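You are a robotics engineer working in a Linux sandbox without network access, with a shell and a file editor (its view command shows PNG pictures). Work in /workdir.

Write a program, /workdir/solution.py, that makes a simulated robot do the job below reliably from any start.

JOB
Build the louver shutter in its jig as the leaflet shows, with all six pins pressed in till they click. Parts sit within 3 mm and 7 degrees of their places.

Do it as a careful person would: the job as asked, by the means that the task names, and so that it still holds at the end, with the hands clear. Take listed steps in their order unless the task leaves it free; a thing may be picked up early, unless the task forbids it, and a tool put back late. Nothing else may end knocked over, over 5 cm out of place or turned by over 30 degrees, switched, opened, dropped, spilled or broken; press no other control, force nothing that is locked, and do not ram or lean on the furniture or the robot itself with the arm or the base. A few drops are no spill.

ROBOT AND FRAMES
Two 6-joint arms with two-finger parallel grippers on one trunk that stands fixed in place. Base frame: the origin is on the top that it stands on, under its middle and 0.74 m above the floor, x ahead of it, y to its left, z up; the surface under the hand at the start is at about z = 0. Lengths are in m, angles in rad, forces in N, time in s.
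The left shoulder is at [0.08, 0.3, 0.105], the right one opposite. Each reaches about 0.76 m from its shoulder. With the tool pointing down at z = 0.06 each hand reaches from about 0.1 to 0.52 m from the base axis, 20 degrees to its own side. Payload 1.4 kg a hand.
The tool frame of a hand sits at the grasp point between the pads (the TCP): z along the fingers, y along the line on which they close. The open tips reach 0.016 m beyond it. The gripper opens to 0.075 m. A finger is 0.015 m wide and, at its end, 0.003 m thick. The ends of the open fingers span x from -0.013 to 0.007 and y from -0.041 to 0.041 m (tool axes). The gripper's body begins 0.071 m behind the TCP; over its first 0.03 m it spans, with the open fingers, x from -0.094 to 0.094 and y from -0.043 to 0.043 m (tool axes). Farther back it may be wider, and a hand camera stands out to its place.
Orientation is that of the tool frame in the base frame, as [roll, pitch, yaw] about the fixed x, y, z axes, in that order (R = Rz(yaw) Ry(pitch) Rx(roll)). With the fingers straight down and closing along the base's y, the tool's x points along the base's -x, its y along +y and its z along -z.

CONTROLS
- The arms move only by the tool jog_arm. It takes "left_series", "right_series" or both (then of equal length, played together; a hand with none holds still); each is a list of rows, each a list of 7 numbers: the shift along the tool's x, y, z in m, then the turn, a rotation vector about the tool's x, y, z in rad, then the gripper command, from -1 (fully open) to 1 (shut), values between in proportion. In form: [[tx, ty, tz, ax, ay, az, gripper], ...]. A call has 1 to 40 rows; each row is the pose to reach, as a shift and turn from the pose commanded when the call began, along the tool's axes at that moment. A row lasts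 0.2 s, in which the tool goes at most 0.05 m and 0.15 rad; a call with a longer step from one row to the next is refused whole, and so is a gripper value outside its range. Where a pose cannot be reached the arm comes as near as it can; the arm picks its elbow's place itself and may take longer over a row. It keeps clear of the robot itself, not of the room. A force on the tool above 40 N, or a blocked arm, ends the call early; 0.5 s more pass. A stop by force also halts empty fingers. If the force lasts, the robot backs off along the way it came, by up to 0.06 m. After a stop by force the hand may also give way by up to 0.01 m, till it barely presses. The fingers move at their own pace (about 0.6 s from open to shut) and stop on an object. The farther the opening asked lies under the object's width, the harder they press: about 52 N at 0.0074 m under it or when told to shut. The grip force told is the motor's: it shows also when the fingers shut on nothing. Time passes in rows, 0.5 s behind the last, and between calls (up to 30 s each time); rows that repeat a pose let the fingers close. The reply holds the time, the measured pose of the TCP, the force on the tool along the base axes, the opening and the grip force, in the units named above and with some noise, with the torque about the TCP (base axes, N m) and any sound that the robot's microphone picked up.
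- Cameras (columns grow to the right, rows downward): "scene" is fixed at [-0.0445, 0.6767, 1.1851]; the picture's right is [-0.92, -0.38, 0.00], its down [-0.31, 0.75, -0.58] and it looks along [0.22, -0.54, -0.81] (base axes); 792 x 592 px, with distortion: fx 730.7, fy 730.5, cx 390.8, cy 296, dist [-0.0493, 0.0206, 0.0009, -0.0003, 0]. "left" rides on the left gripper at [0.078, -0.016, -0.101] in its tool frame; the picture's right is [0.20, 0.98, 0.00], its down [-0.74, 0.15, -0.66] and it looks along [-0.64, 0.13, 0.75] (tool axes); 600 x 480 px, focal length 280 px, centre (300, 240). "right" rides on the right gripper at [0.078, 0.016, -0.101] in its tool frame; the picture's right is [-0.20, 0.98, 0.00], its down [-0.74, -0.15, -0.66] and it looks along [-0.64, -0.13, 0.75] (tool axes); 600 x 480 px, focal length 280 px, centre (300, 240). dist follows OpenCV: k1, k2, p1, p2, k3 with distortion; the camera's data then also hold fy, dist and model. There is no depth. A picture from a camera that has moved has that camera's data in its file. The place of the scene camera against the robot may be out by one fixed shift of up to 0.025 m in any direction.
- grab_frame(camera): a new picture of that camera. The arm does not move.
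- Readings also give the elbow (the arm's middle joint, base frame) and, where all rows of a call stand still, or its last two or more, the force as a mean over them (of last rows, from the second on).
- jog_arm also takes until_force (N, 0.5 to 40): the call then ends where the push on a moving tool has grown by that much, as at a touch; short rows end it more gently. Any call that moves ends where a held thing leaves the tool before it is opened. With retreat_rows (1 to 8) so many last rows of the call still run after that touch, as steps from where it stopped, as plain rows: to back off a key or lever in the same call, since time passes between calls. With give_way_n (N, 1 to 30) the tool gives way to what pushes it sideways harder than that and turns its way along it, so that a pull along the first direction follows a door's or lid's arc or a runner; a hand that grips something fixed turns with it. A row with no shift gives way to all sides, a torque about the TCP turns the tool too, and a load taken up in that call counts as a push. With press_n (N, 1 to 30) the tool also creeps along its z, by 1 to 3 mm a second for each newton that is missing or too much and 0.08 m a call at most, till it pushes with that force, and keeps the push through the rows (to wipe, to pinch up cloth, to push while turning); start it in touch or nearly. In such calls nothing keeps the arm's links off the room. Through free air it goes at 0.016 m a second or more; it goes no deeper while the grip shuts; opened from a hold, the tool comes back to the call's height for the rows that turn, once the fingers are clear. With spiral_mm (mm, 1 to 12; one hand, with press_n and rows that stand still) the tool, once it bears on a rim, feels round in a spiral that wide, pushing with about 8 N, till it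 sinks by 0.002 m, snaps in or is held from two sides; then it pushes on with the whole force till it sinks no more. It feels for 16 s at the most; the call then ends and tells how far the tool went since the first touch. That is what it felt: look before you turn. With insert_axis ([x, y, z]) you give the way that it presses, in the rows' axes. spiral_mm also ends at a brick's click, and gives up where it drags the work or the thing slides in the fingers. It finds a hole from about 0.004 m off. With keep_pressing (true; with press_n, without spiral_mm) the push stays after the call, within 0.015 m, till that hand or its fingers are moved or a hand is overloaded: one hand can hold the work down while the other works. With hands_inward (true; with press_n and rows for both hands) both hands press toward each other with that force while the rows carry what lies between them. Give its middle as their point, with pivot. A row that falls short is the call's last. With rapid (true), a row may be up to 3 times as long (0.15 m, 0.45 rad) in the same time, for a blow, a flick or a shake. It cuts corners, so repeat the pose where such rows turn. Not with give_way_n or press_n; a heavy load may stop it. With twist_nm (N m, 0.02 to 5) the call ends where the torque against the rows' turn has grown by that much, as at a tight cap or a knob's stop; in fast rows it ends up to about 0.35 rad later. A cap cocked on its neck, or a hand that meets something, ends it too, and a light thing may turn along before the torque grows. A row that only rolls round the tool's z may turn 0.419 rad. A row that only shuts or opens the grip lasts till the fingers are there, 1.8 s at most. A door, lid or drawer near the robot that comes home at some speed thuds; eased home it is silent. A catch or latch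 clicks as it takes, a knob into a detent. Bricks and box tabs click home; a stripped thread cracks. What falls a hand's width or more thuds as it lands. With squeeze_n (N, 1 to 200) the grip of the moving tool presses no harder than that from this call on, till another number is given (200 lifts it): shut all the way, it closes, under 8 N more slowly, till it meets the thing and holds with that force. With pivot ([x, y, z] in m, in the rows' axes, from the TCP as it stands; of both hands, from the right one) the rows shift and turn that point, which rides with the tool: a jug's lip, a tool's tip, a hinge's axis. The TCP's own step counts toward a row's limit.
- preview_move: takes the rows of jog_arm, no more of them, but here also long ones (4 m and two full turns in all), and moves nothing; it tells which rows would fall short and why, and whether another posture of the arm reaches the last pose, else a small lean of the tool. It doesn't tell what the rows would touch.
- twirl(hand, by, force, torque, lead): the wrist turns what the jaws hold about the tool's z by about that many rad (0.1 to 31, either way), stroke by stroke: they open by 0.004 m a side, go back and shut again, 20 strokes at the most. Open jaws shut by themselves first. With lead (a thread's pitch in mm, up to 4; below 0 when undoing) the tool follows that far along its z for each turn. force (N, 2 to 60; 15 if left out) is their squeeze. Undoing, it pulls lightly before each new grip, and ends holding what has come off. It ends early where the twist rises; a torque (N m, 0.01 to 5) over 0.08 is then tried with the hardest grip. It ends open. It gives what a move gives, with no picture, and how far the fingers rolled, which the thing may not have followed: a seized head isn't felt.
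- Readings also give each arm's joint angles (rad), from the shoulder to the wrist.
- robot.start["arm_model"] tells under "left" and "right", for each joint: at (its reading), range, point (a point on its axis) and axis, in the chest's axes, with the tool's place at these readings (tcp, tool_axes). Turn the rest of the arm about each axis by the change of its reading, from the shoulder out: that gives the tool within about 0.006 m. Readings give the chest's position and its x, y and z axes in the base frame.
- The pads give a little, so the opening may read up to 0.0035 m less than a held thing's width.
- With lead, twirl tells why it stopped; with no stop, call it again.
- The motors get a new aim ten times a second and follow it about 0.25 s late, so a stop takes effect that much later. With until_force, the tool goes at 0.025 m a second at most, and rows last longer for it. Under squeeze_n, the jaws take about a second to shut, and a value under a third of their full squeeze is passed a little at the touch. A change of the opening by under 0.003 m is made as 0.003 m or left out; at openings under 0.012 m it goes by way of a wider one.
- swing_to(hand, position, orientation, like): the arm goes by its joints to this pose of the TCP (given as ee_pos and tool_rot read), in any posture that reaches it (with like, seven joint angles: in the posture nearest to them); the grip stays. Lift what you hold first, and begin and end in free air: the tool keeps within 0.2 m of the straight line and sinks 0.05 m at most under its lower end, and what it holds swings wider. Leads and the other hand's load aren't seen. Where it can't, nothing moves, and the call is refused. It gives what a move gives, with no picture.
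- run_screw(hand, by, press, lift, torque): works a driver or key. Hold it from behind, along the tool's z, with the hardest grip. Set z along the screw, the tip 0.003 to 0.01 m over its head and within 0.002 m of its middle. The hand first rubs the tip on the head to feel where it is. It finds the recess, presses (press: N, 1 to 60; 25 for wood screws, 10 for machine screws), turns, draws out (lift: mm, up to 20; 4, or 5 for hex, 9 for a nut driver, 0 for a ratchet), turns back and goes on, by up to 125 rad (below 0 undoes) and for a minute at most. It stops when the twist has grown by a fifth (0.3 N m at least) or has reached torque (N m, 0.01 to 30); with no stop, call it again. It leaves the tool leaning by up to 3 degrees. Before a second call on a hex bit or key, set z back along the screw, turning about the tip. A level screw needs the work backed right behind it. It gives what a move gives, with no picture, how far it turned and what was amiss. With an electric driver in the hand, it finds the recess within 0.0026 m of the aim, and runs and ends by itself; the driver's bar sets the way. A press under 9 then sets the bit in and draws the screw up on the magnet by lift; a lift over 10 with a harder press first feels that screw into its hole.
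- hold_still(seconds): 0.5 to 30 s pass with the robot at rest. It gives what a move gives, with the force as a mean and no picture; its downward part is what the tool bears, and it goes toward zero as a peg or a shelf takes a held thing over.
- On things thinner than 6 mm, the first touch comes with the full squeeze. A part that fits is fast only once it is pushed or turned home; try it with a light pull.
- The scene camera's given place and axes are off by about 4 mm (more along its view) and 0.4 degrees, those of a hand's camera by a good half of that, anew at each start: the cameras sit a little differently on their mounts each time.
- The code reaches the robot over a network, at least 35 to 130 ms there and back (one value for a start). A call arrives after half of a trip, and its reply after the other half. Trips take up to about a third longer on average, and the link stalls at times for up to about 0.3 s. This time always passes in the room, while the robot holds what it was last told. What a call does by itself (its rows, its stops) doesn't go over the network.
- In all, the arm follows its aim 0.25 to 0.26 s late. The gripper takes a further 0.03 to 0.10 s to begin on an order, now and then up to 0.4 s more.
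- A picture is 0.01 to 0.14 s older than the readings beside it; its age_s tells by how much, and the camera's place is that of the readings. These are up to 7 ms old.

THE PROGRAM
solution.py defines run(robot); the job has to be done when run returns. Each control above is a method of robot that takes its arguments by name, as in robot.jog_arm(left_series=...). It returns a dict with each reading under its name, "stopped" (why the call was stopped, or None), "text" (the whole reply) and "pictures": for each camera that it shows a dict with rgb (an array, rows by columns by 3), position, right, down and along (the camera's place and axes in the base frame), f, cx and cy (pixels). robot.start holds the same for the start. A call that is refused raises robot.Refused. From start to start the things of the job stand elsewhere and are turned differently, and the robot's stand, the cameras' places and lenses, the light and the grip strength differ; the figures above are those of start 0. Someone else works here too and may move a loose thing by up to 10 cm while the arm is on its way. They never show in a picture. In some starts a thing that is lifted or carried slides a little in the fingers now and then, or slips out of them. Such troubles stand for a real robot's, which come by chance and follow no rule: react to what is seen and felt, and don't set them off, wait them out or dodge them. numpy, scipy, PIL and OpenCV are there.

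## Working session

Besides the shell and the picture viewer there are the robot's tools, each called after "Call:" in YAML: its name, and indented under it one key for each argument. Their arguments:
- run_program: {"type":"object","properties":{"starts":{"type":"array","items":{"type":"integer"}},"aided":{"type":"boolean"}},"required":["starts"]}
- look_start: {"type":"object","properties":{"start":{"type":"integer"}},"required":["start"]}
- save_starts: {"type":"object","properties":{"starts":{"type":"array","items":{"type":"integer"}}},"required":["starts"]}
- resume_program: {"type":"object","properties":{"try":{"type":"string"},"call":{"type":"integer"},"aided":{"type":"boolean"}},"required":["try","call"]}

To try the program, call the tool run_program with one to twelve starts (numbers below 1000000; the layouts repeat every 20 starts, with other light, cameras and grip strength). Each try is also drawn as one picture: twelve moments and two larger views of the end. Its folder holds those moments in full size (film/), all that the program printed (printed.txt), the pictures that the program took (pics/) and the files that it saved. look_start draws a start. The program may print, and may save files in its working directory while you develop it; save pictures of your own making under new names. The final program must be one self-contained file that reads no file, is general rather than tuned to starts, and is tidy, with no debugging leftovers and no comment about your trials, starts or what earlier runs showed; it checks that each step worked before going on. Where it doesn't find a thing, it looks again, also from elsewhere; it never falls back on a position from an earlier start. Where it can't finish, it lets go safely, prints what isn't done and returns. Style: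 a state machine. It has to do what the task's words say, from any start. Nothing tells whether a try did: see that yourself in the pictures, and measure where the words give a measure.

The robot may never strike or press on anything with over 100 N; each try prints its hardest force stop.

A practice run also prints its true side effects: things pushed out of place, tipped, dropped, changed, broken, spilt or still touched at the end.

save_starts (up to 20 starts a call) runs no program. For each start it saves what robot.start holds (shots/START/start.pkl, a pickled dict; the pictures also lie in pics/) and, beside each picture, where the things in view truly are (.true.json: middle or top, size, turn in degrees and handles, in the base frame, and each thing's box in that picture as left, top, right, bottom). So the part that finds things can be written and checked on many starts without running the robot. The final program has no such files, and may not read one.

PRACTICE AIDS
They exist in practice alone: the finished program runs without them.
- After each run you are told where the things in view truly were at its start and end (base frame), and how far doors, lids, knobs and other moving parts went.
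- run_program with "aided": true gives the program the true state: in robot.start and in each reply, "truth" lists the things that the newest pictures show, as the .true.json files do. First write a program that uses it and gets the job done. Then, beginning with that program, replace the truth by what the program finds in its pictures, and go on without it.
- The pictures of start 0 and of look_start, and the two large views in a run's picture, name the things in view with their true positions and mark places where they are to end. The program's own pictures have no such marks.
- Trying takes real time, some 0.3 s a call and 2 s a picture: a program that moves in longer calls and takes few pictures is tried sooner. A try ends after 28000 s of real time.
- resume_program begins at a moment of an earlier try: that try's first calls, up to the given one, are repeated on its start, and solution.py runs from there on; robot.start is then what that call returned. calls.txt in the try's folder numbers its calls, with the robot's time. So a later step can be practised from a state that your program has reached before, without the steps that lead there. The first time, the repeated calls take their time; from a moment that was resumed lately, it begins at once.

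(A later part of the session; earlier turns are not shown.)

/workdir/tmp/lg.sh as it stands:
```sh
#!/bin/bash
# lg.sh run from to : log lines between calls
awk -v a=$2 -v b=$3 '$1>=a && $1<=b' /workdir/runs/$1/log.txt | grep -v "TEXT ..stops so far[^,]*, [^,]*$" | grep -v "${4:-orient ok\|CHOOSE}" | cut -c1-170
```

```bash
cd /workdir/tmp; ./lg.sh 027_start47 186 335
```

```text
186    r hand_over<hand_over miss [0.3 -0.5 -1.2 0.0 0.2 -0.0] F [-1.6 -0.5 2.2] 0.022
190 ROUTE t=513 cpu=33 slat 5 
191 FIT t=519 cpu=33 slat 5 
194       slat held ok 33 0.85 18 / 32 0.80 15 [-0.7 0.1 0.0 -0.1 0.3 -0.0]
195    r settle<approach<slat<fit<fit miss [-0.4 0.4 -0.8 0.2 0.1 0.0] F [2.6 0.2 0.6] 0.004
196       slat held ok 28 0.72 16 / 36 0.92 18 [-0.1 0.0 0.1 0.1 -0.1 0.1]
197    r push<slat<fit<fit miss [5.2 2.1 1.0 0.1 -1.2 -0.3] F [0.8 0.0 1.3] 0.004
198    r push<slat<fit<fit miss [5.0 2.3 1.3 1.0 -1.9 0.2] F [0.0 -0.7 2.6] 0.004
199       slat held ok 36 0.97 15 / 36 0.95 18 [-0.4 0.1 -0.1 0.2 -1.7 0.2]
200    r push<slat<fit<fit miss [-1.8 -1.4 3.0 1.0 -0.3 1.3] F [-2.9 -5.2 4.7] 0.004
202 CHECK t=554 cpu=34 slat 5 
204       slat at [-0.5 31.0 36.1] ok 11 0.20 -32 / 49 0.96 45 [0.0 -9.2 8.7 2.0 -5.0 -7.2]
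204 JUDGE t=556 cpu=35 slat 5 
204   OFF slat 5 [0.0 -0.4 12.7 2.0 -8.6 -1.5] [3.3 24.3]
204 RECOVER t=556 cpu=35 slat 5 the slat 5 is not in its seat
206 MAKE_ROOM t=558 cpu=36 slat 5 
209    r settle<move_aside<make_room< miss [0.5 2.7 -0.3 0.5 -0.1 -0.3] F [1.2 3.1 1.8] 0.0
210    r settle<move_aside<make_room< miss [0.7 3.0 -0.8 0.6 -0.3 -0.0] F [0.6 1.7 0.2] 0.0
211    r settle<move_aside<make_room< miss [0.8 2.0 0.4 0.4 -0.1 0.1] F [-1.4 -1.3 -0.6] 0.0
212    r settle<move_aside<make_room< miss [0.7 1.3 0.5 0.4 0.1 -0.0] F [-1.6 -3.2 -1.6] 0.0
213    r move_aside<make_room miss [0.2 -1.5 -0.7 -0.3 -0.1 0.0] F [-1.7 -1.8 -1.2] 0.0
216       slat at [4.8 28.4 36.7] ok 98 0.96 103 / 103 0.99 118 [4.0 -12.5 0.6 0.5 -3.9 -2.7]
216 MAKE_ROOM t=588 cpu=38 slat 5 
219    r settle<move_aside<make_room< miss [0.9 3.1 0.6 0.7 -0.3 -0.2] F [0.9 1.7 1.3] 0.0
220    r settle<move_aside<make_room< miss [0.6 3.2 0.3 0.9 -0.0 -0.0] F [1.4 2.9 2.7] 0.0
221    r settle<move_aside<make_room< miss [1.1 2.9 0.3 0.8 -0.1 -0.0] F [-1.5 -1.2 -0.6] 0.0
222    r settle<move_aside<make_room< miss [1.1 2.4 0.2 0.7 -0.2 0.1] F [-2.2 -1.2 1.0] 0.0
223    r move_aside<make_room miss [0.6 -1.8 0.3 -0.5 -0.0 0.1] F [-2.6 -4.3 -0.9] 0.0
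226       slat at [4.7 28.8 35.7] ok 104 0.99 121 / 105 1.00 122 [-1.8 -9.4 -1.1 -0.0 -1.2 -0.9]
226 MAKE_ROOM t=616 cpu=40 slat 5 
229    r settle<move_aside<make_room< miss [-3.5 -7.4 6.4 -1.3 0.3 -0.2] F [-3.4 -1.8 15.1] 0.0
229 RECOVER t=624 cpu=40 slat 5 the arm falls short
232 FETCH t=627 cpu=42 slat 5 
232   plan right sides 1.58 [4.7 28.8 35.7] [-0.04 0.74 -0.67]
234       slat at [5.2 31.7 36.1] ok 45 1.00 45 / 82 1.00 82 [0.5 2.8 0.4 -3.6 0.3 -0.6]
235    r pick_up<fetch miss [-2.2 -0.4 -0.1 0.3 0.7 0.3] F [-3.3 -3.9 0.5] 0.022
238       slat held ok 55 0.98 22 / 57 1.00 23 [-1.0 0.0 0.5 0.1 -0.8 0.1]
238 ROUTE t=641 cpu=42 slat 5 
238 FIT t=641 cpu=42 slat 5 
240       slat held ok 56 1.00 22 / 58 1.00 23 [-0.3 -0.1 0.3 0.3 -0.2 0.1]
241    r settle<approach<slat<fit<fit miss [-0.9 -2.0 -3.6 -0.6 0.2 0.2] F [1.0 0.4 0.1] 0.004
242    r settle<approach<slat<fit<fit miss [-0.8 -1.1 -2.2 -0.6 -0.1 0.1] F [2.5 0.7 0.6] 0.004
243    r settle<approach<slat<fit<fit miss [-0.4 -1.4 -2.1 -0.4 0.1 -0.1] F [-1.2 -0.9 -1.1] 0.004
244    r settle<approach<slat<fit<fit miss [0.1 -0.6 -0.8 -0.3 -0.1 -0.0] F [-2.5 -1.1 -1.0] 0.004
245       slat held ok 56 1.00 22 / 58 1.00 23 [-0.2 -0.1 0.2 0.2 -0.1 0.0]
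246    r push<slat<fit<fit miss [-1.6 -0.3 -0.3 -0.2 0.7 -0.1] F [0.9 0.4 -0.9] 0.004
247    r push<slat<fit<fit miss [-1.3 0.7 2.2 0.4 0.9 -0.1] F [-0.6 0.1 0.0] 0.004
248    r push<slat<fit<fit miss [-1.9 0.8 3.5 0.2 1.3 -0.4] F [-4.6 -0.6 2.0] 0.004
249       slat held ok 55 1.00 22 / 56 1.00 22 [-0.2 0.1 0.1 -0.0 -0.1 0.0]
250 RECOVER t=681 cpu=43 slat 5 the slat does not enter its grooves
252 ROUTE t=683 cpu=43 slat 5 
252 FIT t=683 cpu=43 slat 5 
254       slat held ok 56 1.00 22 / 57 1.00 23 [-0.1 -0.0 0.1 0.1 -0.0 -0.1]
255    r settle<approach<slat<fit<fit miss [0.2 0.4 0.7 0.1 0.1 0.2] F [-3.7 -1.3 0.1] 0.004
256       slat held ok 56 1.00 22 / 58 1.00 23 [-0.1 -0.0 0.1 0.1 -0.0 0.0]
257    r push<slat<fit<fit miss [-1.4 -0.5 -1.0 -0.4 0.5 -0.3] F [0.5 0.5 -1.2] 0.004
258    r push<slat<fit<fit miss [-2.2 0.6 1.7 0.2 1.1 -0.6] F [4.5 0.9 1.4] 0.004
259    r push<slat<fit<fit miss [-1.9 0.4 3.0 0.3 1.5 -0.6] F [-0.5 -0.1 2.0] 0.004
260       slat held ok 55 1.00 22 / 55 1.00 22 [0.2 0.1 -0.1 -0.1 0.1 0.0]
261 RECOVER t=713 cpu=44 slat 5 the slat does not enter its grooves
263 ROUTE t=715 cpu=44 slat 5 
263 FIT t=715 cpu=44 slat 5 
265       slat held ok 56 1.00 22 / 58 1.00 23 [0.0 -0.0 -0.0 0.0 0.1 -0.1]
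266    r settle<approach<slat<fit<fit miss [-1.4 -0.3 -0.5 0.1 0.2 0.2] F [-1.0 -0.9 -0.3] 0.004
267    r settle<approach<slat<fit<fit miss [0.2 -0.2 -0.5 -0.0 0.1 -0.0] F [-0.8 0.1 0.0] 0.004
268       slat held ok 56 1.00 22 / 57 1.00 23 [-0.0 -0.0 0.0 0.0 -0.0 0.0]
269    r push<slat<fit<fit miss [-1.3 -0.1 -0.6 -0.1 0.6 -0.3] F [1.0 0.6 -0.2] 0.004
270    r push<slat<fit<fit miss [-1.1 1.5 2.3 0.3 0.7 -0.3] F [0.3 -1.4 0.2] 0.004
271    r push<slat<fit<fit miss [-1.8 0.5 3.3 0.3 1.2 -0.6] F [0.1 -0.3 1.7] 0.004
272       slat held ok 55 1.00 22 / 56 1.00 22 [0.0 0.1 -0.0 -0.1 -0.0 0.0]
273 RECOVER t=748 cpu=45 slat 5 the slat does not enter its grooves
275 ROUTE t=750 cpu=45 slat 5 
275 FIT t=750 cpu=45 slat 5 
277       slat held ok 56 1.00 22 / 58 1.00 23 [0.0 -0.0 -0.0 0.0 0.1 -0.1]
278    r settle<approach<slat<fit<fit miss [-0.3 -0.4 -0.5 -0.0 -0.0 -0.0] F [0.1 -0.7 -0.7] 0.004
279       slat held ok 56 1.00 22 / 57 1.00 23 [-0.0 -0.0 0.0 0.0 -0.0 0.0]
280    r push<slat<fit<fit miss [-0.3 0.0 -0.4 -0.3 0.5 -0.5] F [0.6 0.5 0.1] 0.004
281    r push<slat<fit<fit miss [-1.6 0.9 1.7 0.2 1.1 -0.5] F [2.1 0.3 0.5] 0.004
282    r push<slat<fit<fit miss [-2.0 1.0 3.5 0.2 1.3 -0.5] F [0.7 0.1 2.0] 0.004
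283       slat held ok 55 1.00 22 / 55 1.00 22 [0.1 0.1 -0.1 -0.1 0.0 0.0]
284 RECOVER t=779 cpu=46 slat 5 the slat does not enter its grooves
286 ROUTE t=781 cpu=47 slat 5 
286 FIT t=781 cpu=47 slat 5 
288       slat held ok 56 1.00 22 / 57 1.00 23 [-0.0 -0.1 0.0 0.1 -0.0 -0.0]
289    r settle<approach<slat<fit<fit miss [-0.0 -0.0 0.2 -0.1 -0.1 -0.0] F [-0.6 -0.1 -0.8] 0.004
290       slat held ok 56 1.00 22 / 57 1.00 23 [-0.0 -0.0 0.0 0.0 -0.0 0.0]
291    r push<slat<fit<fit miss [-0.1 -0.1 -0.2 -0.2 0.3 -0.3] F [1.4 0.6 -0.9] 0.004
292    r push<slat<fit<fit miss [-1.6 1.4 1.7 0.1 1.0 -0.4] F [2.0 1.1 0.0] 0.004
293    r push<slat<fit<fit miss [-1.8 0.8 3.2 0.1 1.2 -0.6] F [0.7 -0.5 2.1] 0.004
294       slat held ok 56 1.00 22 / 57 1.00 23 [0.4 0.1 -0.2 -0.1 0.2 0.0]
295 RECOVER t=810 cpu=47 slat 5 the slat does not enter its grooves
297 ROUTE t=812 cpu=47 slat 5 
297 PUT_DOWN t=812 cpu=47 slat 5 
300    r put_down<put_down miss [-0.7 1.1 0.3 0.2 -0.1 -0.3] F [2.0 -0.8 0.8] 0.004
302 RECOVER t=829 cpu=48 slat 5 the part has to be taken anew
304 FETCH t=832 cpu=49 slat 5 
304   plan right sides 0.00 [-55.0 -490.9 17.1] [0.01 -0.01 -1.00]
306       slat at [-59.6 -491.4 17.2] ok 115 0.93 95 / 118 0.97 110 [-4.7 -0.5 0.1 -0.2 1.5 -0.3]
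307    r pick_up<fetch miss [-0.9 1.4 0.7 0.1 0.1 -0.3] F [-1.5 2.7 -0.6] 0.022
310       slat held ok 26 0.58 8 / 28 0.61 13 [-1.0 -0.3 -0.6 0.2 -1.7 0.0]
310 ROUTE t=843 cpu=49 slat 5 
310 FIT t=843 cpu=49 slat 5 
312       slat held ok 29 0.63 17 / 29 0.64 18 [-0.0 0.1 0.0 0.0 -0.3 0.1]
313    r settle<approach<slat<fit<fit miss [0.1 0.6 0.0 -0.2 0.0 0.0] F [2.7 1.0 0.8] 0.004
314       slat held ok 43 0.93 34 / 43 0.93 34 [-0.0 0.4 0.2 -0.1 -0.2 0.1]
315    r push<slat<fit<fit miss [4.5 1.5 0.9 0.5 -1.3 -0.4] F [-0.2 -0.6 -0.4] 0.004
316    r push<slat<fit<fit miss [4.5 1.8 0.1 -0.1 -0.9 -1.0] F [-3.2 -0.5 -0.4] 0.004
317       slat held ok 30 0.79 14 / 32 0.89 17 [-0.6 0.1 -0.0 0.1 -1.5 0.2]
318    r push<slat<fit<fit miss [-1.5 -0.2 1.1 0.2 0.3 0.3] F [-1.5 -1.9 0.7] 0.004
320 CHECK t=876 cpu=50 slat 5 
322       slat at [-0.1 42.1 27.8] ok 56 1.00 56 / 56 0.98 55 [0.0 0.5 0.4 1.3 0.0 -0.1]
322 JUDGE t=878 cpu=50 slat 5 
322   OFF slat 5 [0.0 0.6 -0.1 1.3 -0.0 -0.0] [1.0 0.0]
322 FETCH t=878 cpu=51 slat 6 
322   plan right sides 0.00 [0.0 -250.0 27.5] [0.00 0.00 -1.00]
324       slat at [-0.6 -249.7 27.6] ok 108 0.96 108 / 108 0.96 115 [-0.6 0.3 0.1 -0.5 -0.1 -0.1]
325    r pick_up<fetch miss [-1.3 0.0 -0.4 -0.1 0.3 -0.3] F [-2.0 -0.6 -0.2] 0.022
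328       slat held ok 45 1.00 34 / 45 1.00 34 [-0.3 0.2 -0.1 -0.0 -0.9 0.1]
328 ROUTE t=892 cpu=51 slat 6 
328 FIT t=892 cpu=51 slat 6 
330       slat held ok 29 0.63 19 / 29 0.63 21 [-0.1 0.0 0.1 0.1 -0.2 0.1]
331    r settle<approach<slat<fit<fit miss [-1.5 -0.2 -0.2 -0.0 0.4 0.0] F [2.7 -1.1 0.1] 0.004
332    r settle<approach<slat<fit<fit miss [-0.0 0.3 -0.3 -0.1 -0.1 -0.1] F [-1.1 0.6 -1.6] 0.004
333       slat held ok 30 0.65 23 / 30 0.65 23 [-0.0 0.0 0.2 0.2 -0.0 0.1]
334    r push<slat<fit<fit miss [5.1 1.1 1.2 0.4 -1.3 -0.6] F [0.3 0.6 2.0] 0.004
335    r push<slat<fit<fit miss [5.0 1.6 0.6 0.2 -0.9 -0.7] F [-1.5 0.2 0.8] 0.004
```

```bash
cd /workdir/tmp; ./lg.sh 027_start56 198 250; grep -c "rail does not" ../runs/02[3-7]_*/log.txt | grep -v ":0"; for f in ../runs/02[5-7]_*/log.txt; do echo -n "${f:8:11} "; grep "push<rail" $f | head -3 | sed 's/.*miss//; s/F \[.* \(.*\)\].*/F\1/' | cut -c1-50 | tr '\n' ' '; echo; done
```

```text
198       slat at [-96.6 22.7 224.1] ok 61 0.84 28 / 62 0.85 27 [-0.5 0.0 0.9 -0.0 -0.4 0.0]
199    r hand_over<hand_over miss [-0.9 0.5 -0.6 -0.0 0.0 0.2] F [-0.2 0.5 1.1] 0.0218
203 ROUTE t=529 cpu=33 slat 5 
204 FIT t=535 cpu=33 slat 5 
206       slat held ok 39 0.89 21 / 40 0.91 26 [-1.8 0.2 -0.2 -0.3 -0.2 0.1]
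207    r settle<approach<slat<fit<fit miss [1.1 0.3 0.4 0.2 -0.0 0.1] F [-3.0 -0.2 0.7] 0.004
208    r settle<approach<slat<fit<fit miss [0.0 0.2 0.0 0.1 -0.2 0.1] F [-3.4 -0.6 -0.2] 0.004
209       slat held ok 43 0.98 28 / 43 0.98 29 [-0.1 0.1 0.1 0.1 -0.1 0.1]
210    r push<slat<fit<fit miss [5.0 1.4 0.3 0.1 -1.2 -0.5] F [1.3 1.9 1.3] 0.004
211    r push<slat<fit<fit miss [4.6 2.0 1.5 1.1 -1.9 0.5] F [2.3 -1.7 4.7] 0.004
212       slat held ok 34 0.92 12 / 33 0.97 17 [0.2 0.1 -0.1 0.1 -1.6 0.2]
213    r push<slat<fit<fit miss [-2.3 0.8 2.0 0.9 -0.6 1.2] F [1.4 -2.7 6.1] 0.004
215 CHECK t=567 cpu=34 slat 5 
217       slat at [0.2 30.0 36.1] ok 14 0.25 -30 / 47 0.94 39 [-0.1 -9.1 8.7 2.4 -5.1 -7.3]
217 JUDGE t=569 cpu=34 slat 5 
217   OFF slat 5 [-0.1 -0.2 12.6 2.4 -8.8 -1.6] [3.4 24.4]
217 RECOVER t=569 cpu=34 slat 5 the slat 5 is not in its seat
219 MAKE_ROOM t=572 cpu=36 slat 5 
223    l settle<move_aside<make_room< miss [-0.7 1.9 0.3 0.6 0.1 0.2] F [0.1 0.8 1.1] 0.0
224    l settle<move_aside<make_room< miss [0.4 0.3 0.9 -0.1 -0.1 0.1] F [-1.3 1.4 0.7] 0.0
225    l move_aside<make_room miss [-1.6 1.4 -0.9 0.3 0.1 -0.0] F [2.7 -3.3 0.1] 0.0
228       slat at [-1.2 26.5 38.5] ok 59 1.00 59 / 59 1.00 59 [-2.6 -13.4 2.4 -1.5 -3.7 -3.9]
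228 FETCH t=601 cpu=38 slat 5 
228   plan right sides 1.58 [-1.2 26.5 38.5] [-0.05 0.72 -0.69]
231       slat at [-1.1 27.6 39.0] ok 81 0.99 76 / 81 1.00 79 [0.0 1.1 0.5 -0.1 -0.6 1.1]
232    r pick_up<fetch miss [-0.6 0.0 -0.1 -0.1 0.1 0.1] F [-1.3 -0.8 0.5] 0.0221
235       slat held ok 55 0.95 14 / 55 0.92 18 [-3.5 0.1 1.8 0.3 -2.7 0.2]
235 ROUTE t=621 cpu=39 slat 5 
235 FIT t=621 cpu=39 slat 5 
237       slat held ok 57 1.00 17 / 60 1.00 19 [-0.5 0.0 0.4 0.3 -0.3 0.1]
238    r settle<approach<slat<fit<fit miss [0.3 -0.4 -1.3 -0.3 -0.1 0.1] F [-1.0 -0.1 -0.2] 0.004
239    r settle<approach<slat<fit<fit miss [1.2 0.1 0.8 -0.0 -0.3 -0.1] F [-2.0 -0.2 -0.8] 0.004
240    r settle<approach<slat<fit<fit miss [-0.7 0.3 -0.4 -0.0 -0.1 0.1] F [2.0 -0.3 -0.4] 0.004
241       slat held ok 57 1.00 23 / 59 1.00 24 [-0.1 0.0 0.1 0.1 -0.0 -0.0]
242    r push<slat<fit<fit miss [5.3 1.7 -0.2 0.7 -1.0 -0.5] F [5.5 0.7 0.5] 0.004
243    r push<slat<fit<fit miss [4.5 2.6 -0.7 0.6 -0.9 -0.6] F [6.0 0.6 -0.5] 0.004
244       slat held ok 57 1.00 23 / 59 1.00 24 [-0.1 0.2 -0.0 -0.1 0.1 0.0]
245    r push<slat<fit<fit miss [-0.7 1.1 0.5 0.3 -0.0 -0.0] F [1.2 -0.7 0.0] 0.004
247 CHECK t=653 cpu=40 slat 5 
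249       slat at [-0.8 39.5 27.9] ok 54 1.00 54 / 53 0.98 52 [-0.0 0.6 0.5 1.9 0.0 -0.0]
249 JUDGE t=655 cpu=40 slat 5 
249   OFF slat 5 [0.0 0.8 -0.1 1.9 -0.0 -0.0] [1.3 -0.0]
249 FETCH t=655 cpu=41 slat 6 
249   plan right sides 0.00 [0.0 -250.0 27.5] [0.00 0.00 -1.00]
../runs/027_start50/log.txt:1
../runs/027_start51/log.txt:1
../runs/027_start56/log.txt:1
025_start21 
025_start24 
025_start27 
025_start30 
025_start38 
026_start22  [1.9 -0.5 -0.5 -0.2 -0.5 -0.1] F-0.6  [1.7 -1.0 -0.1 -0.0 -0.6 0.1] F-1.3  [-0.9 -0.2 2.8 -0.3 -0.0 -0.2] F8.9 
026_start29  [1.9 -0.6 -0.0 -0.0 -0.4 -0.0] F-0.3  [2.1 -0.1 -0.2 -0.1 -0.4 0.3] F-1.7  [-0.6 -0.4 1.4 -0.3 0.2 0.0] F5.2 
026_start31  [3.2 -0.2 0.2 -0.1 -0.6 -0.0] F-0.3  [2.9 -0.9 -0.2 -0.1 -0.8 0.1] F0.6  [0.5 -0.1 2.0 -0.3 -0.0 0.1] F4.0 
026_start32  [1.4 -1.0 -0.7 -0.2 -0.3 -0.2] F-0.2  [1.8 -0.2 -0.7 -0.1 -0.4 0.2] F-0.2  [-0.4 -0.4 3.5 -0.0 0.0 0.3] F6.3 
026_start35  [2.1 -0.4 -0.7 -0.1 -0.5 0.0] F-1.0  [1.8 -0.3 0.2 -0.1 -0.6 0.2] F-0.7  [-1.1 -0.6 2.4 -0.3 -0.0 0.1] F6.2 
026_start36  [1.4 -0.8 -0.1 -0.1 -0.4 -0.1] F-2.0  [2.4 0.1 -0.4 -0.1 -0.6 0.2] F0.5  [-0.5 -0.4 4.0 -0.2 -0.2 0.2] F8.1 
026_start37  [2.0 -0.7 -0.7 -0.1 -0.5 -0.1] F-2.9  [1.4 -0.3 -0.8 0.0 -0.4 0.3] F0.4  [-0.1 -0.1 2.6 -0.2 -0.0 0.4] F8.1 
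026_start39  [1.6 -0.9 -0.7 -0.2 -0.4 -0.1] F-1.6  [2.2 -0.3 -0.8 -0.1 -0.5 0.3] F-2.2  [-1.3 -0.8 2.4 -0.2 0.2 -0.1] F3.6 
026_start40  [2.2 -1.1 1.0 -0.4 -0.6 -0.1] F0.9  [2.1 -1.1 0.2 -0.0 -0.9 0.2] F-1.2  [0.3 -0.2 2.6 -0.1 -0.3 0.3] F6.5 
026_start45  [2.2 -0.2 -0.0 0.1 -0.3 -0.2] F-1.8  [2.2 -0.4 -0.0 0.2 -0.6 0.1] F0.7  [-0.4 0.2 2.0 -0.2 0.2 -0.0] F6.6 
026_start46  [1.9 -0.6 0.2 -0.0 -0.3 0.1] F-1.4  [1.8 -0.1 0.2 0.0 -0.5 0.3] F-0.2  [-0.3 -0.1 3.0 -0.2 0.0 0.2] F6.9 
026_start53  [0.9 -1.5 0.8 -0.0 -0.6 -0.2] F-1.1  [0.4 -1.2 -0.4 -0.1 -0.4 0.0] F0.4  [-0.2 -0.3 3.9 -0.2 -0.2 -0.0] F9.4 
027_start41  [2.3 -0.4 -0.0 -0.1 -0.7 -0.0] F-0.1  [2.3 -0.3 -1.3 -0.1 -0.7 0.3] F-0.8  [-1.1 -0.4 2.7 -0.2 -0.3 -0.2] F7.1 
027_start42  [4.0 0.1 1.3 0.0 -1.0 -0.4] F2.3  [2.3 -0.5 -1.1 -0.0 -0.7 0.2] F-0.5  [-0.6 0.2 2.0 -0.1 -0.1 0.2] F3.7 
027_start43  [1.6 -0.7 0.0 -0.2 -0.3 -0.1] F-1.9  [1.3 -0.8 -0.2 0.0 -0.3 0.1] F-1.5  [-0.2 -0.2 3.6 -0.4 -0.0 0.2] F7.4 
027_start44  [1.0 -1.3 0.8 -0.4 -0.7 -0.2] F-2.1  [1.0 -0.7 -0.6 -0.1 -0.5 0.1] F-0.2  [-1.5 -0.2 3.3 -0.3 -0.0 0.0] F11.0 
027_start47  [2.3 -0.8 0.8 -0.1 -0.5 0.2] F-0.2  [1.6 -0.5 -0.7 -0.1 -0.5 0.3] F0.3  [-0.5 0.0 1.9 -0.0 -0.0 0.0] F3.4 
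027_start48  [2.2 -0.1 -0.2 -0.0 -0.6 0.1] F0.0  [2.0 -0.1 -0.8 0.2 -0.7 0.1] F0.1  [0.4 -0.1 0.5 -0.1 0.1 0.1] F5.4 
027_start49  [2.2 -0.3 0.1 -0.0 -0.6 0.2] F-0.7  [1.6 -0.4 -0.9 0.1 -0.5 0.3] F0.1  [-1.0 -0.2 1.5 -0.3 0.1 0.0] F6.1 
027_start50  [5.3 -0.5 2.5 -0.2 -1.7 -0.3] F5.3  [3.6 -0.5 0.8 -0.1 -1.2 0.2] F2.2  [-1.9 1.3 10.3 -0.4 0.0 -0.0] F25.9 
027_start51  [4.9 -0.9 0.8 0.1 -1.4 0.1] F-0.5  [4.2 -0.6 0.1 0.0 -1.1 0.5] F1.0  [-0.7 1.0 10.1 -0.3 -0.3 0.1] F25.3 
027_start52  [2.1 -0.6 -0.2 -0.0 -0.8 -0.0] F-2.6  [1.9 -0.6 1.1 -0.2 -0.8 0.1] F0.1  [0.2 -0.3 1.0 -0.2 -0.2 -0.0] F0.6 
027_start56  [2.1 0.9 3.4 -0.1 -0.6 -0.5] F4.7  [2.5 1.6 5.4 0.2 -0.9 0.3] F7.3  [4.0 0.2 4.1 -0.1 -1.0 -0.4] F5.2 
027_start57  [2.9 -0.4 1.5 -0.2 -0.5 -0.0] F0.2  [2.3 -0.4 -1.2 -0.0 -0.9 -0.0] F1.1  [1.1 0.2 1.5 0.1 0.0 0.0] F-1.8 
```

```bash
cd /workdir/tmp; export OMP_NUM_THREADS=1; rm -f a.png; python v.py 027_start51 2 1.3 36 38 46 49 k=rail,frame; sed -n 1,167p ../src/b_model.py
```

```text
# ---------------------------------------------------------------- the kit
# The world frame is the jig's: its origin lies on the table under the middle of the shutter,
# x points away from the robot and y to its left.

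BOARD_TOP, FRAME_TOP, BLOCK_TOP = 12.0, 40.7, 27.7                  # mm
STRIP_TOP = FRAME_TOP + 7
BLOCK_MIDDLE = (161.8, -320.0)
LIPS = [first - 24.49 * k for first in (128.54, -41.92) for k in range(5)]      # left bay, right bay
FRAME_PLAY = spread((0.7, 0.7, 0.001), (0.001, 0.001, 0.2))


def jig_shape():
    shape = Shape(WOOD).add_box((-117.5, 240.8), (-449, 449), (0, BOARD_TOP), top_only=True)
    x, y = BLOCK_MIDDLE

    def add_block(across, along, top):
        shape.add_box(across, along, (BOARD_TOP, top), top_only=True)

    add_block((x - 45, x + 45), (y - 75, y + 75), BLOCK_TOP)
    for s in SIDES:
        for k in (-1, 0, 1):
            shape.add_hole((x + 25 * s, y + 50 * k, BLOCK_TOP), 3.2)
        add_block((x - 25, x + 25), (320 + 45.1 * s, 320 + 54.9 * s), 21.5)
        add_block((126.8, 232), (115 * s, 125 * s), 23.4)
        for t in SIDES:
            add_block((47.1 * t, 62.9 * t), (230 * s, 430 * s), 24.3)
            add_block((101.4 * t, 114.9 * t), (110 * s, 160 * s), 25.4)
            add_block((55 * t, 94.7 * t), (186.3 * s, 200.9 * s), 25.4)
    return shape


def frame_shape():
    shape = Shape(BLUE)
    inner, back, outer, bay, end, pocket = 67.9, 76.9, 100.1, 155.1, 184.9, 14.26
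    low, top, end_top = BOARD_TOP, FRAME_TOP, 44.4
    for s in SIDES:
        shape.add_box((s * inner, s * outer), (-end, end), (low, top), edges=False)
        shape.add_box((-inner, inner), (s * bay, s * end), (low, end_top), edges=False)
        shape.add_edge((s * outer, -end, top), (s * outer, end, top), Z, s * X)
        shape.add_edge((s * outer, -end, low), (s * outer, end, low), -Z, s * X)
        shape.add_edge((s * inner, -bay, low), (s * inner, bay, low), -Z, -s * X)
        shape.add_edge((s * back, -pocket, top), (s * back, pocket, top), Z, -s * X, recess=True)
        for k in (-1, 0, 1):
            shape.add_hole((84 * s, 170 * k, top), 2.96)
        for t in SIDES:
            y = s * (end if t > 0 else bay)
            shape.add_edge((s * inner, t * end, top), (s * outer, t * end, top), Z, t * Y)
            shape.add_edge((s * inner, t * pocket, top), (s * back, t * pocket, top), Z, -t * Y, recess=True)
            shape.add_edge((s * outer, t * end, low), (s * outer, t * end, top), s * X, t * Y)
            shape.add_edge((-inner, y, end_top), (inner, y, end_top), Z, s * t * Y)
            shape.add_edge((-inner, y, low), (inner, y, low), -Z, s * t * Y)
        for k, lip in enumerate(LIPS):
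            shape.add_edge((s * inner, lip, top), (s * back, lip, top), Z, -Y, recess=True, step=2.5)
            shape.add_edge((s * back, lip, top), (s * back, lip - 7, top), Z, -s * X, recess=True)
            shape.add_edge((s * inner, lip + 1, top), (s * inner, lip + (10 if k % 5 else 25), top), Z, -s * X, step=2.5)
    return shape


def plank(material, length, width, height):
    return Shape(material, 1.5 if material == CREAM else 0.7).add_box((-length / 2, length / 2), (-width / 2, width / 2), (-height / 2, height / 2))


def strip_shape():
    shape = plank(BLUE, 370, 32, 7)
    for k in (-1, 0, 1):
        for face in (Z, -Z):
            shape.add_hole(170 * k * X + 3.5 * face, 3.5, face)
    return shape


def place(x, y, z, rotation=None):
    return pose(np.array([x, y, z]) * MM, rotation)


# Every long part has its length along its own x; the fingers close along its y.
SLAT, RAIL, STRIP = plank(CREAM, 152, 5, 31), plank(BLUE, 152, 28, 26), strip_shape()
LEAFLET = Shape(CREAM).add_box((0, 60), (-215, 215), (0, 300), edges=False)
WALL = Shape(WOOD).add_box((-600, 600), (-700, -600), (0, 900), edges=False)
# A pin has its origin under its head and its z from the point to the head.
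PIN = Shape(CREAM).add_turned((0, 7.5), (8, 7.5), (9.3, 6), (10.2, 3.5), (10.5, 0)).add_turned((-15.5, 1.1), (-11.8, 2.8), (0, 2.8))
LENGTHWISE = turn(90 * DEG * Z)
RAIL_SEAT = place(0, 0, 27.9)
SLAT_SEATS = [place(0, lip + 7.3, 27.4, turn(45 * DEG * X)) for lip in LIPS]
STRIP_SEATS = [place(84 * s, 0, FRAME_TOP + 3.5, LENGTHWISE) for s in SIDES]
PIN_SEATS = [place(84 * s, 170 * k, STRIP_TOP) for k in (-1, 1, 0) for s in (1, -1)]


# ---------------------------------------------------------------- the hand (tool frame, mm)

TIP = 15.5 * MM                             # how far the fingers reach beyond the tool point
TIP_CORNERS = np.array([(-5 * MM, 0, TIP), (7 * MM, 0, TIP)])
FULL_OPENING = 75 * MM
FINGER_FRONT = 7.0
FINGER_LEVELS = np.array([                  # z, x of the back edge, thickness
    (15.5, -5, 2.8), (-2.2, -19.7, 5.8), (-12, -28.6, 7.5), (-35.6, -53, 17.3),
    (-45.6, -84, 21.5), (-50, -94, 23.3), (-71, -94, 27)])
FINGER_OUTLINE = np.array([                 # as the hand's camera sees it; y counts from the pad
    (7.11, 23.27, -50), (7.08, 7.51, -12.06), (7, 2.73, 15.04), (7, 0, 14.79),
    (-4.49, 0, 14.91), (-19.68, 0.27, -2.2), (-50.13, 2.44, -35.6)])
HAND_BOXES = (((-94, 20), (-45, 45), (-101, -71)), ((-80, 0), (-35, 35), (-200, -101)), ((20, 98), (-30, 30), (-124, -96)))
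WRIST = np.array([(90 * np.cos(a), 90 * np.sin(a), -186) for a in np.arange(12) * np.pi / 6]) * MM     # with its motors
HAND_CORNERS = np.array([corner for box in HAND_BOXES for corner in product(*box)]) * MM


def finger_slice(z, side, opening, step=None):
    """Points round a finger at one level: its corners, or a point every step mm."""
    back, thickness = (np.interp(-z, -FINGER_LEVELS[:, 0], FINGER_LEVELS[:, k]) for k in (1, 2))
    count = 2 if step is None else int((FINGER_FRONT - back) / step) + 2
    return [(x, side * (opening / MM / 2 + y), z) for x in np.linspace(back, FINGER_FRONT, count) for y in (0, thickness)]


@lru_cache(maxsize=None)
def hand_points(opening_mm):
    levels = (15.5, 12, 8, 4, 0, -5, -12, -20, -28, -35.6, -45.6, -50, -60)
    points = [p for side in SIDES for z in levels for p in finger_slice(z, side, opening_mm * MM, 4 + (15.5 - z) / 6)]
    points += [p for box in HAND_BOXES for p in product(*(np.linspace(*span, n) for span, n in zip(box, (5, 4, 2))))]
    return np.array(points) * MM


@lru_cache(maxsize=None)
def hand_shape(opening_mm):
    shape = Shape(GREY)
    levels = (15.5, 12, 8, 4, 0, -6, -13, -22, -35.6, -50, -71)
    for side, (high, low) in product(SIDES, zip(levels, levels[1:])):
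        corners = np.array(finger_slice((2 * low + high) / 3, side, opening_mm * MM))
        shape.add_box(corners[[0, -1], 0], corners[[0, -1], 1], (low, high), edges=False)
    for box in HAND_BOXES:
        shape.add_box(*box, edges=False)
    return shape


def hand_mask(view, opening):
    """The pixels that the hand covers in a view given in its tool frame."""
    mask = np.zeros(view.rgb.shape[:2], np.uint8)
    hulls = [finger_slice(a, side, opening) + finger_slice(b, side, opening)
             for side in SIDES for a, b in zip(FINGER_LEVELS[:, 0], FINGER_LEVELS[1:, 0])]
    hulls += [list(product((-94, 20), (-47, 47), (-101, -68))), list(product((-94, 12), (-60, 60), (-110, -76))),
              list(product((-94, 12), (0, 50), (-71, -62))), list(product((-94, 12), (-50, 0), (-71, -62)))]
    for hull in hulls:
        cv2.fillConvexPoly(mask, cv2.convexHull(np.rint(view.project(np.array(hull) * MM)).astype(np.int32)), 1)
    return cv2.dilate(mask, np.ones((5, 5))) > 0


def clearance(points, bodies, table=True):
    """Distance from each point to the nearest of the bodies or the table."""
    flat = points.reshape(-1, 3)
    nearest = flat[:, 2] + (0 if table else 1)
    for body in bodies if len(flat) else ():
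        local = ((flat - body.pose[:3, 3]) @ body.pose[:3, :3]).T
        bounds = local.min(1), local.max(1)
        for low, high in body.shape.boxes:
            if np.max(np.maximum(low - bounds[1], bounds[0] - high)) < 0.04:
                outside = np.maximum(low[:, None] - local, local - high[:, None])
                distance = np.sqrt(np.sum(np.maximum(outside, 0) ** 2, 0)) + np.minimum(outside.max(0), 0)
                nearest = np.minimum(nearest, distance)
    return np.minimum(nearest, 0.04).reshape(points.shape[:-1])


def kit():
    """The work place with the frame in its jig, and the long parts where the jig has their holders."""
    return ([Body("jig", jig_shape(), fixed=True), Body("frame", frame_shape(), fixed=True),
             Body("leaflet", LEAFLET, place(238, 0, 0, turn(30 * DEG * Y))), Body("wall", WALL),
             Body("rail", RAIL, place(162, 320, 34.8, LENGTHWISE))]
            + [Body("slat", SLAT, place(0, s * (250 + 40 * k), 27.5)) for s in (1, -1) for k in range(5)]
            + [Body("strip", STRIP, place(x, 0, 27.4, LENGTHWISE)) for x in (147, 211)])
```

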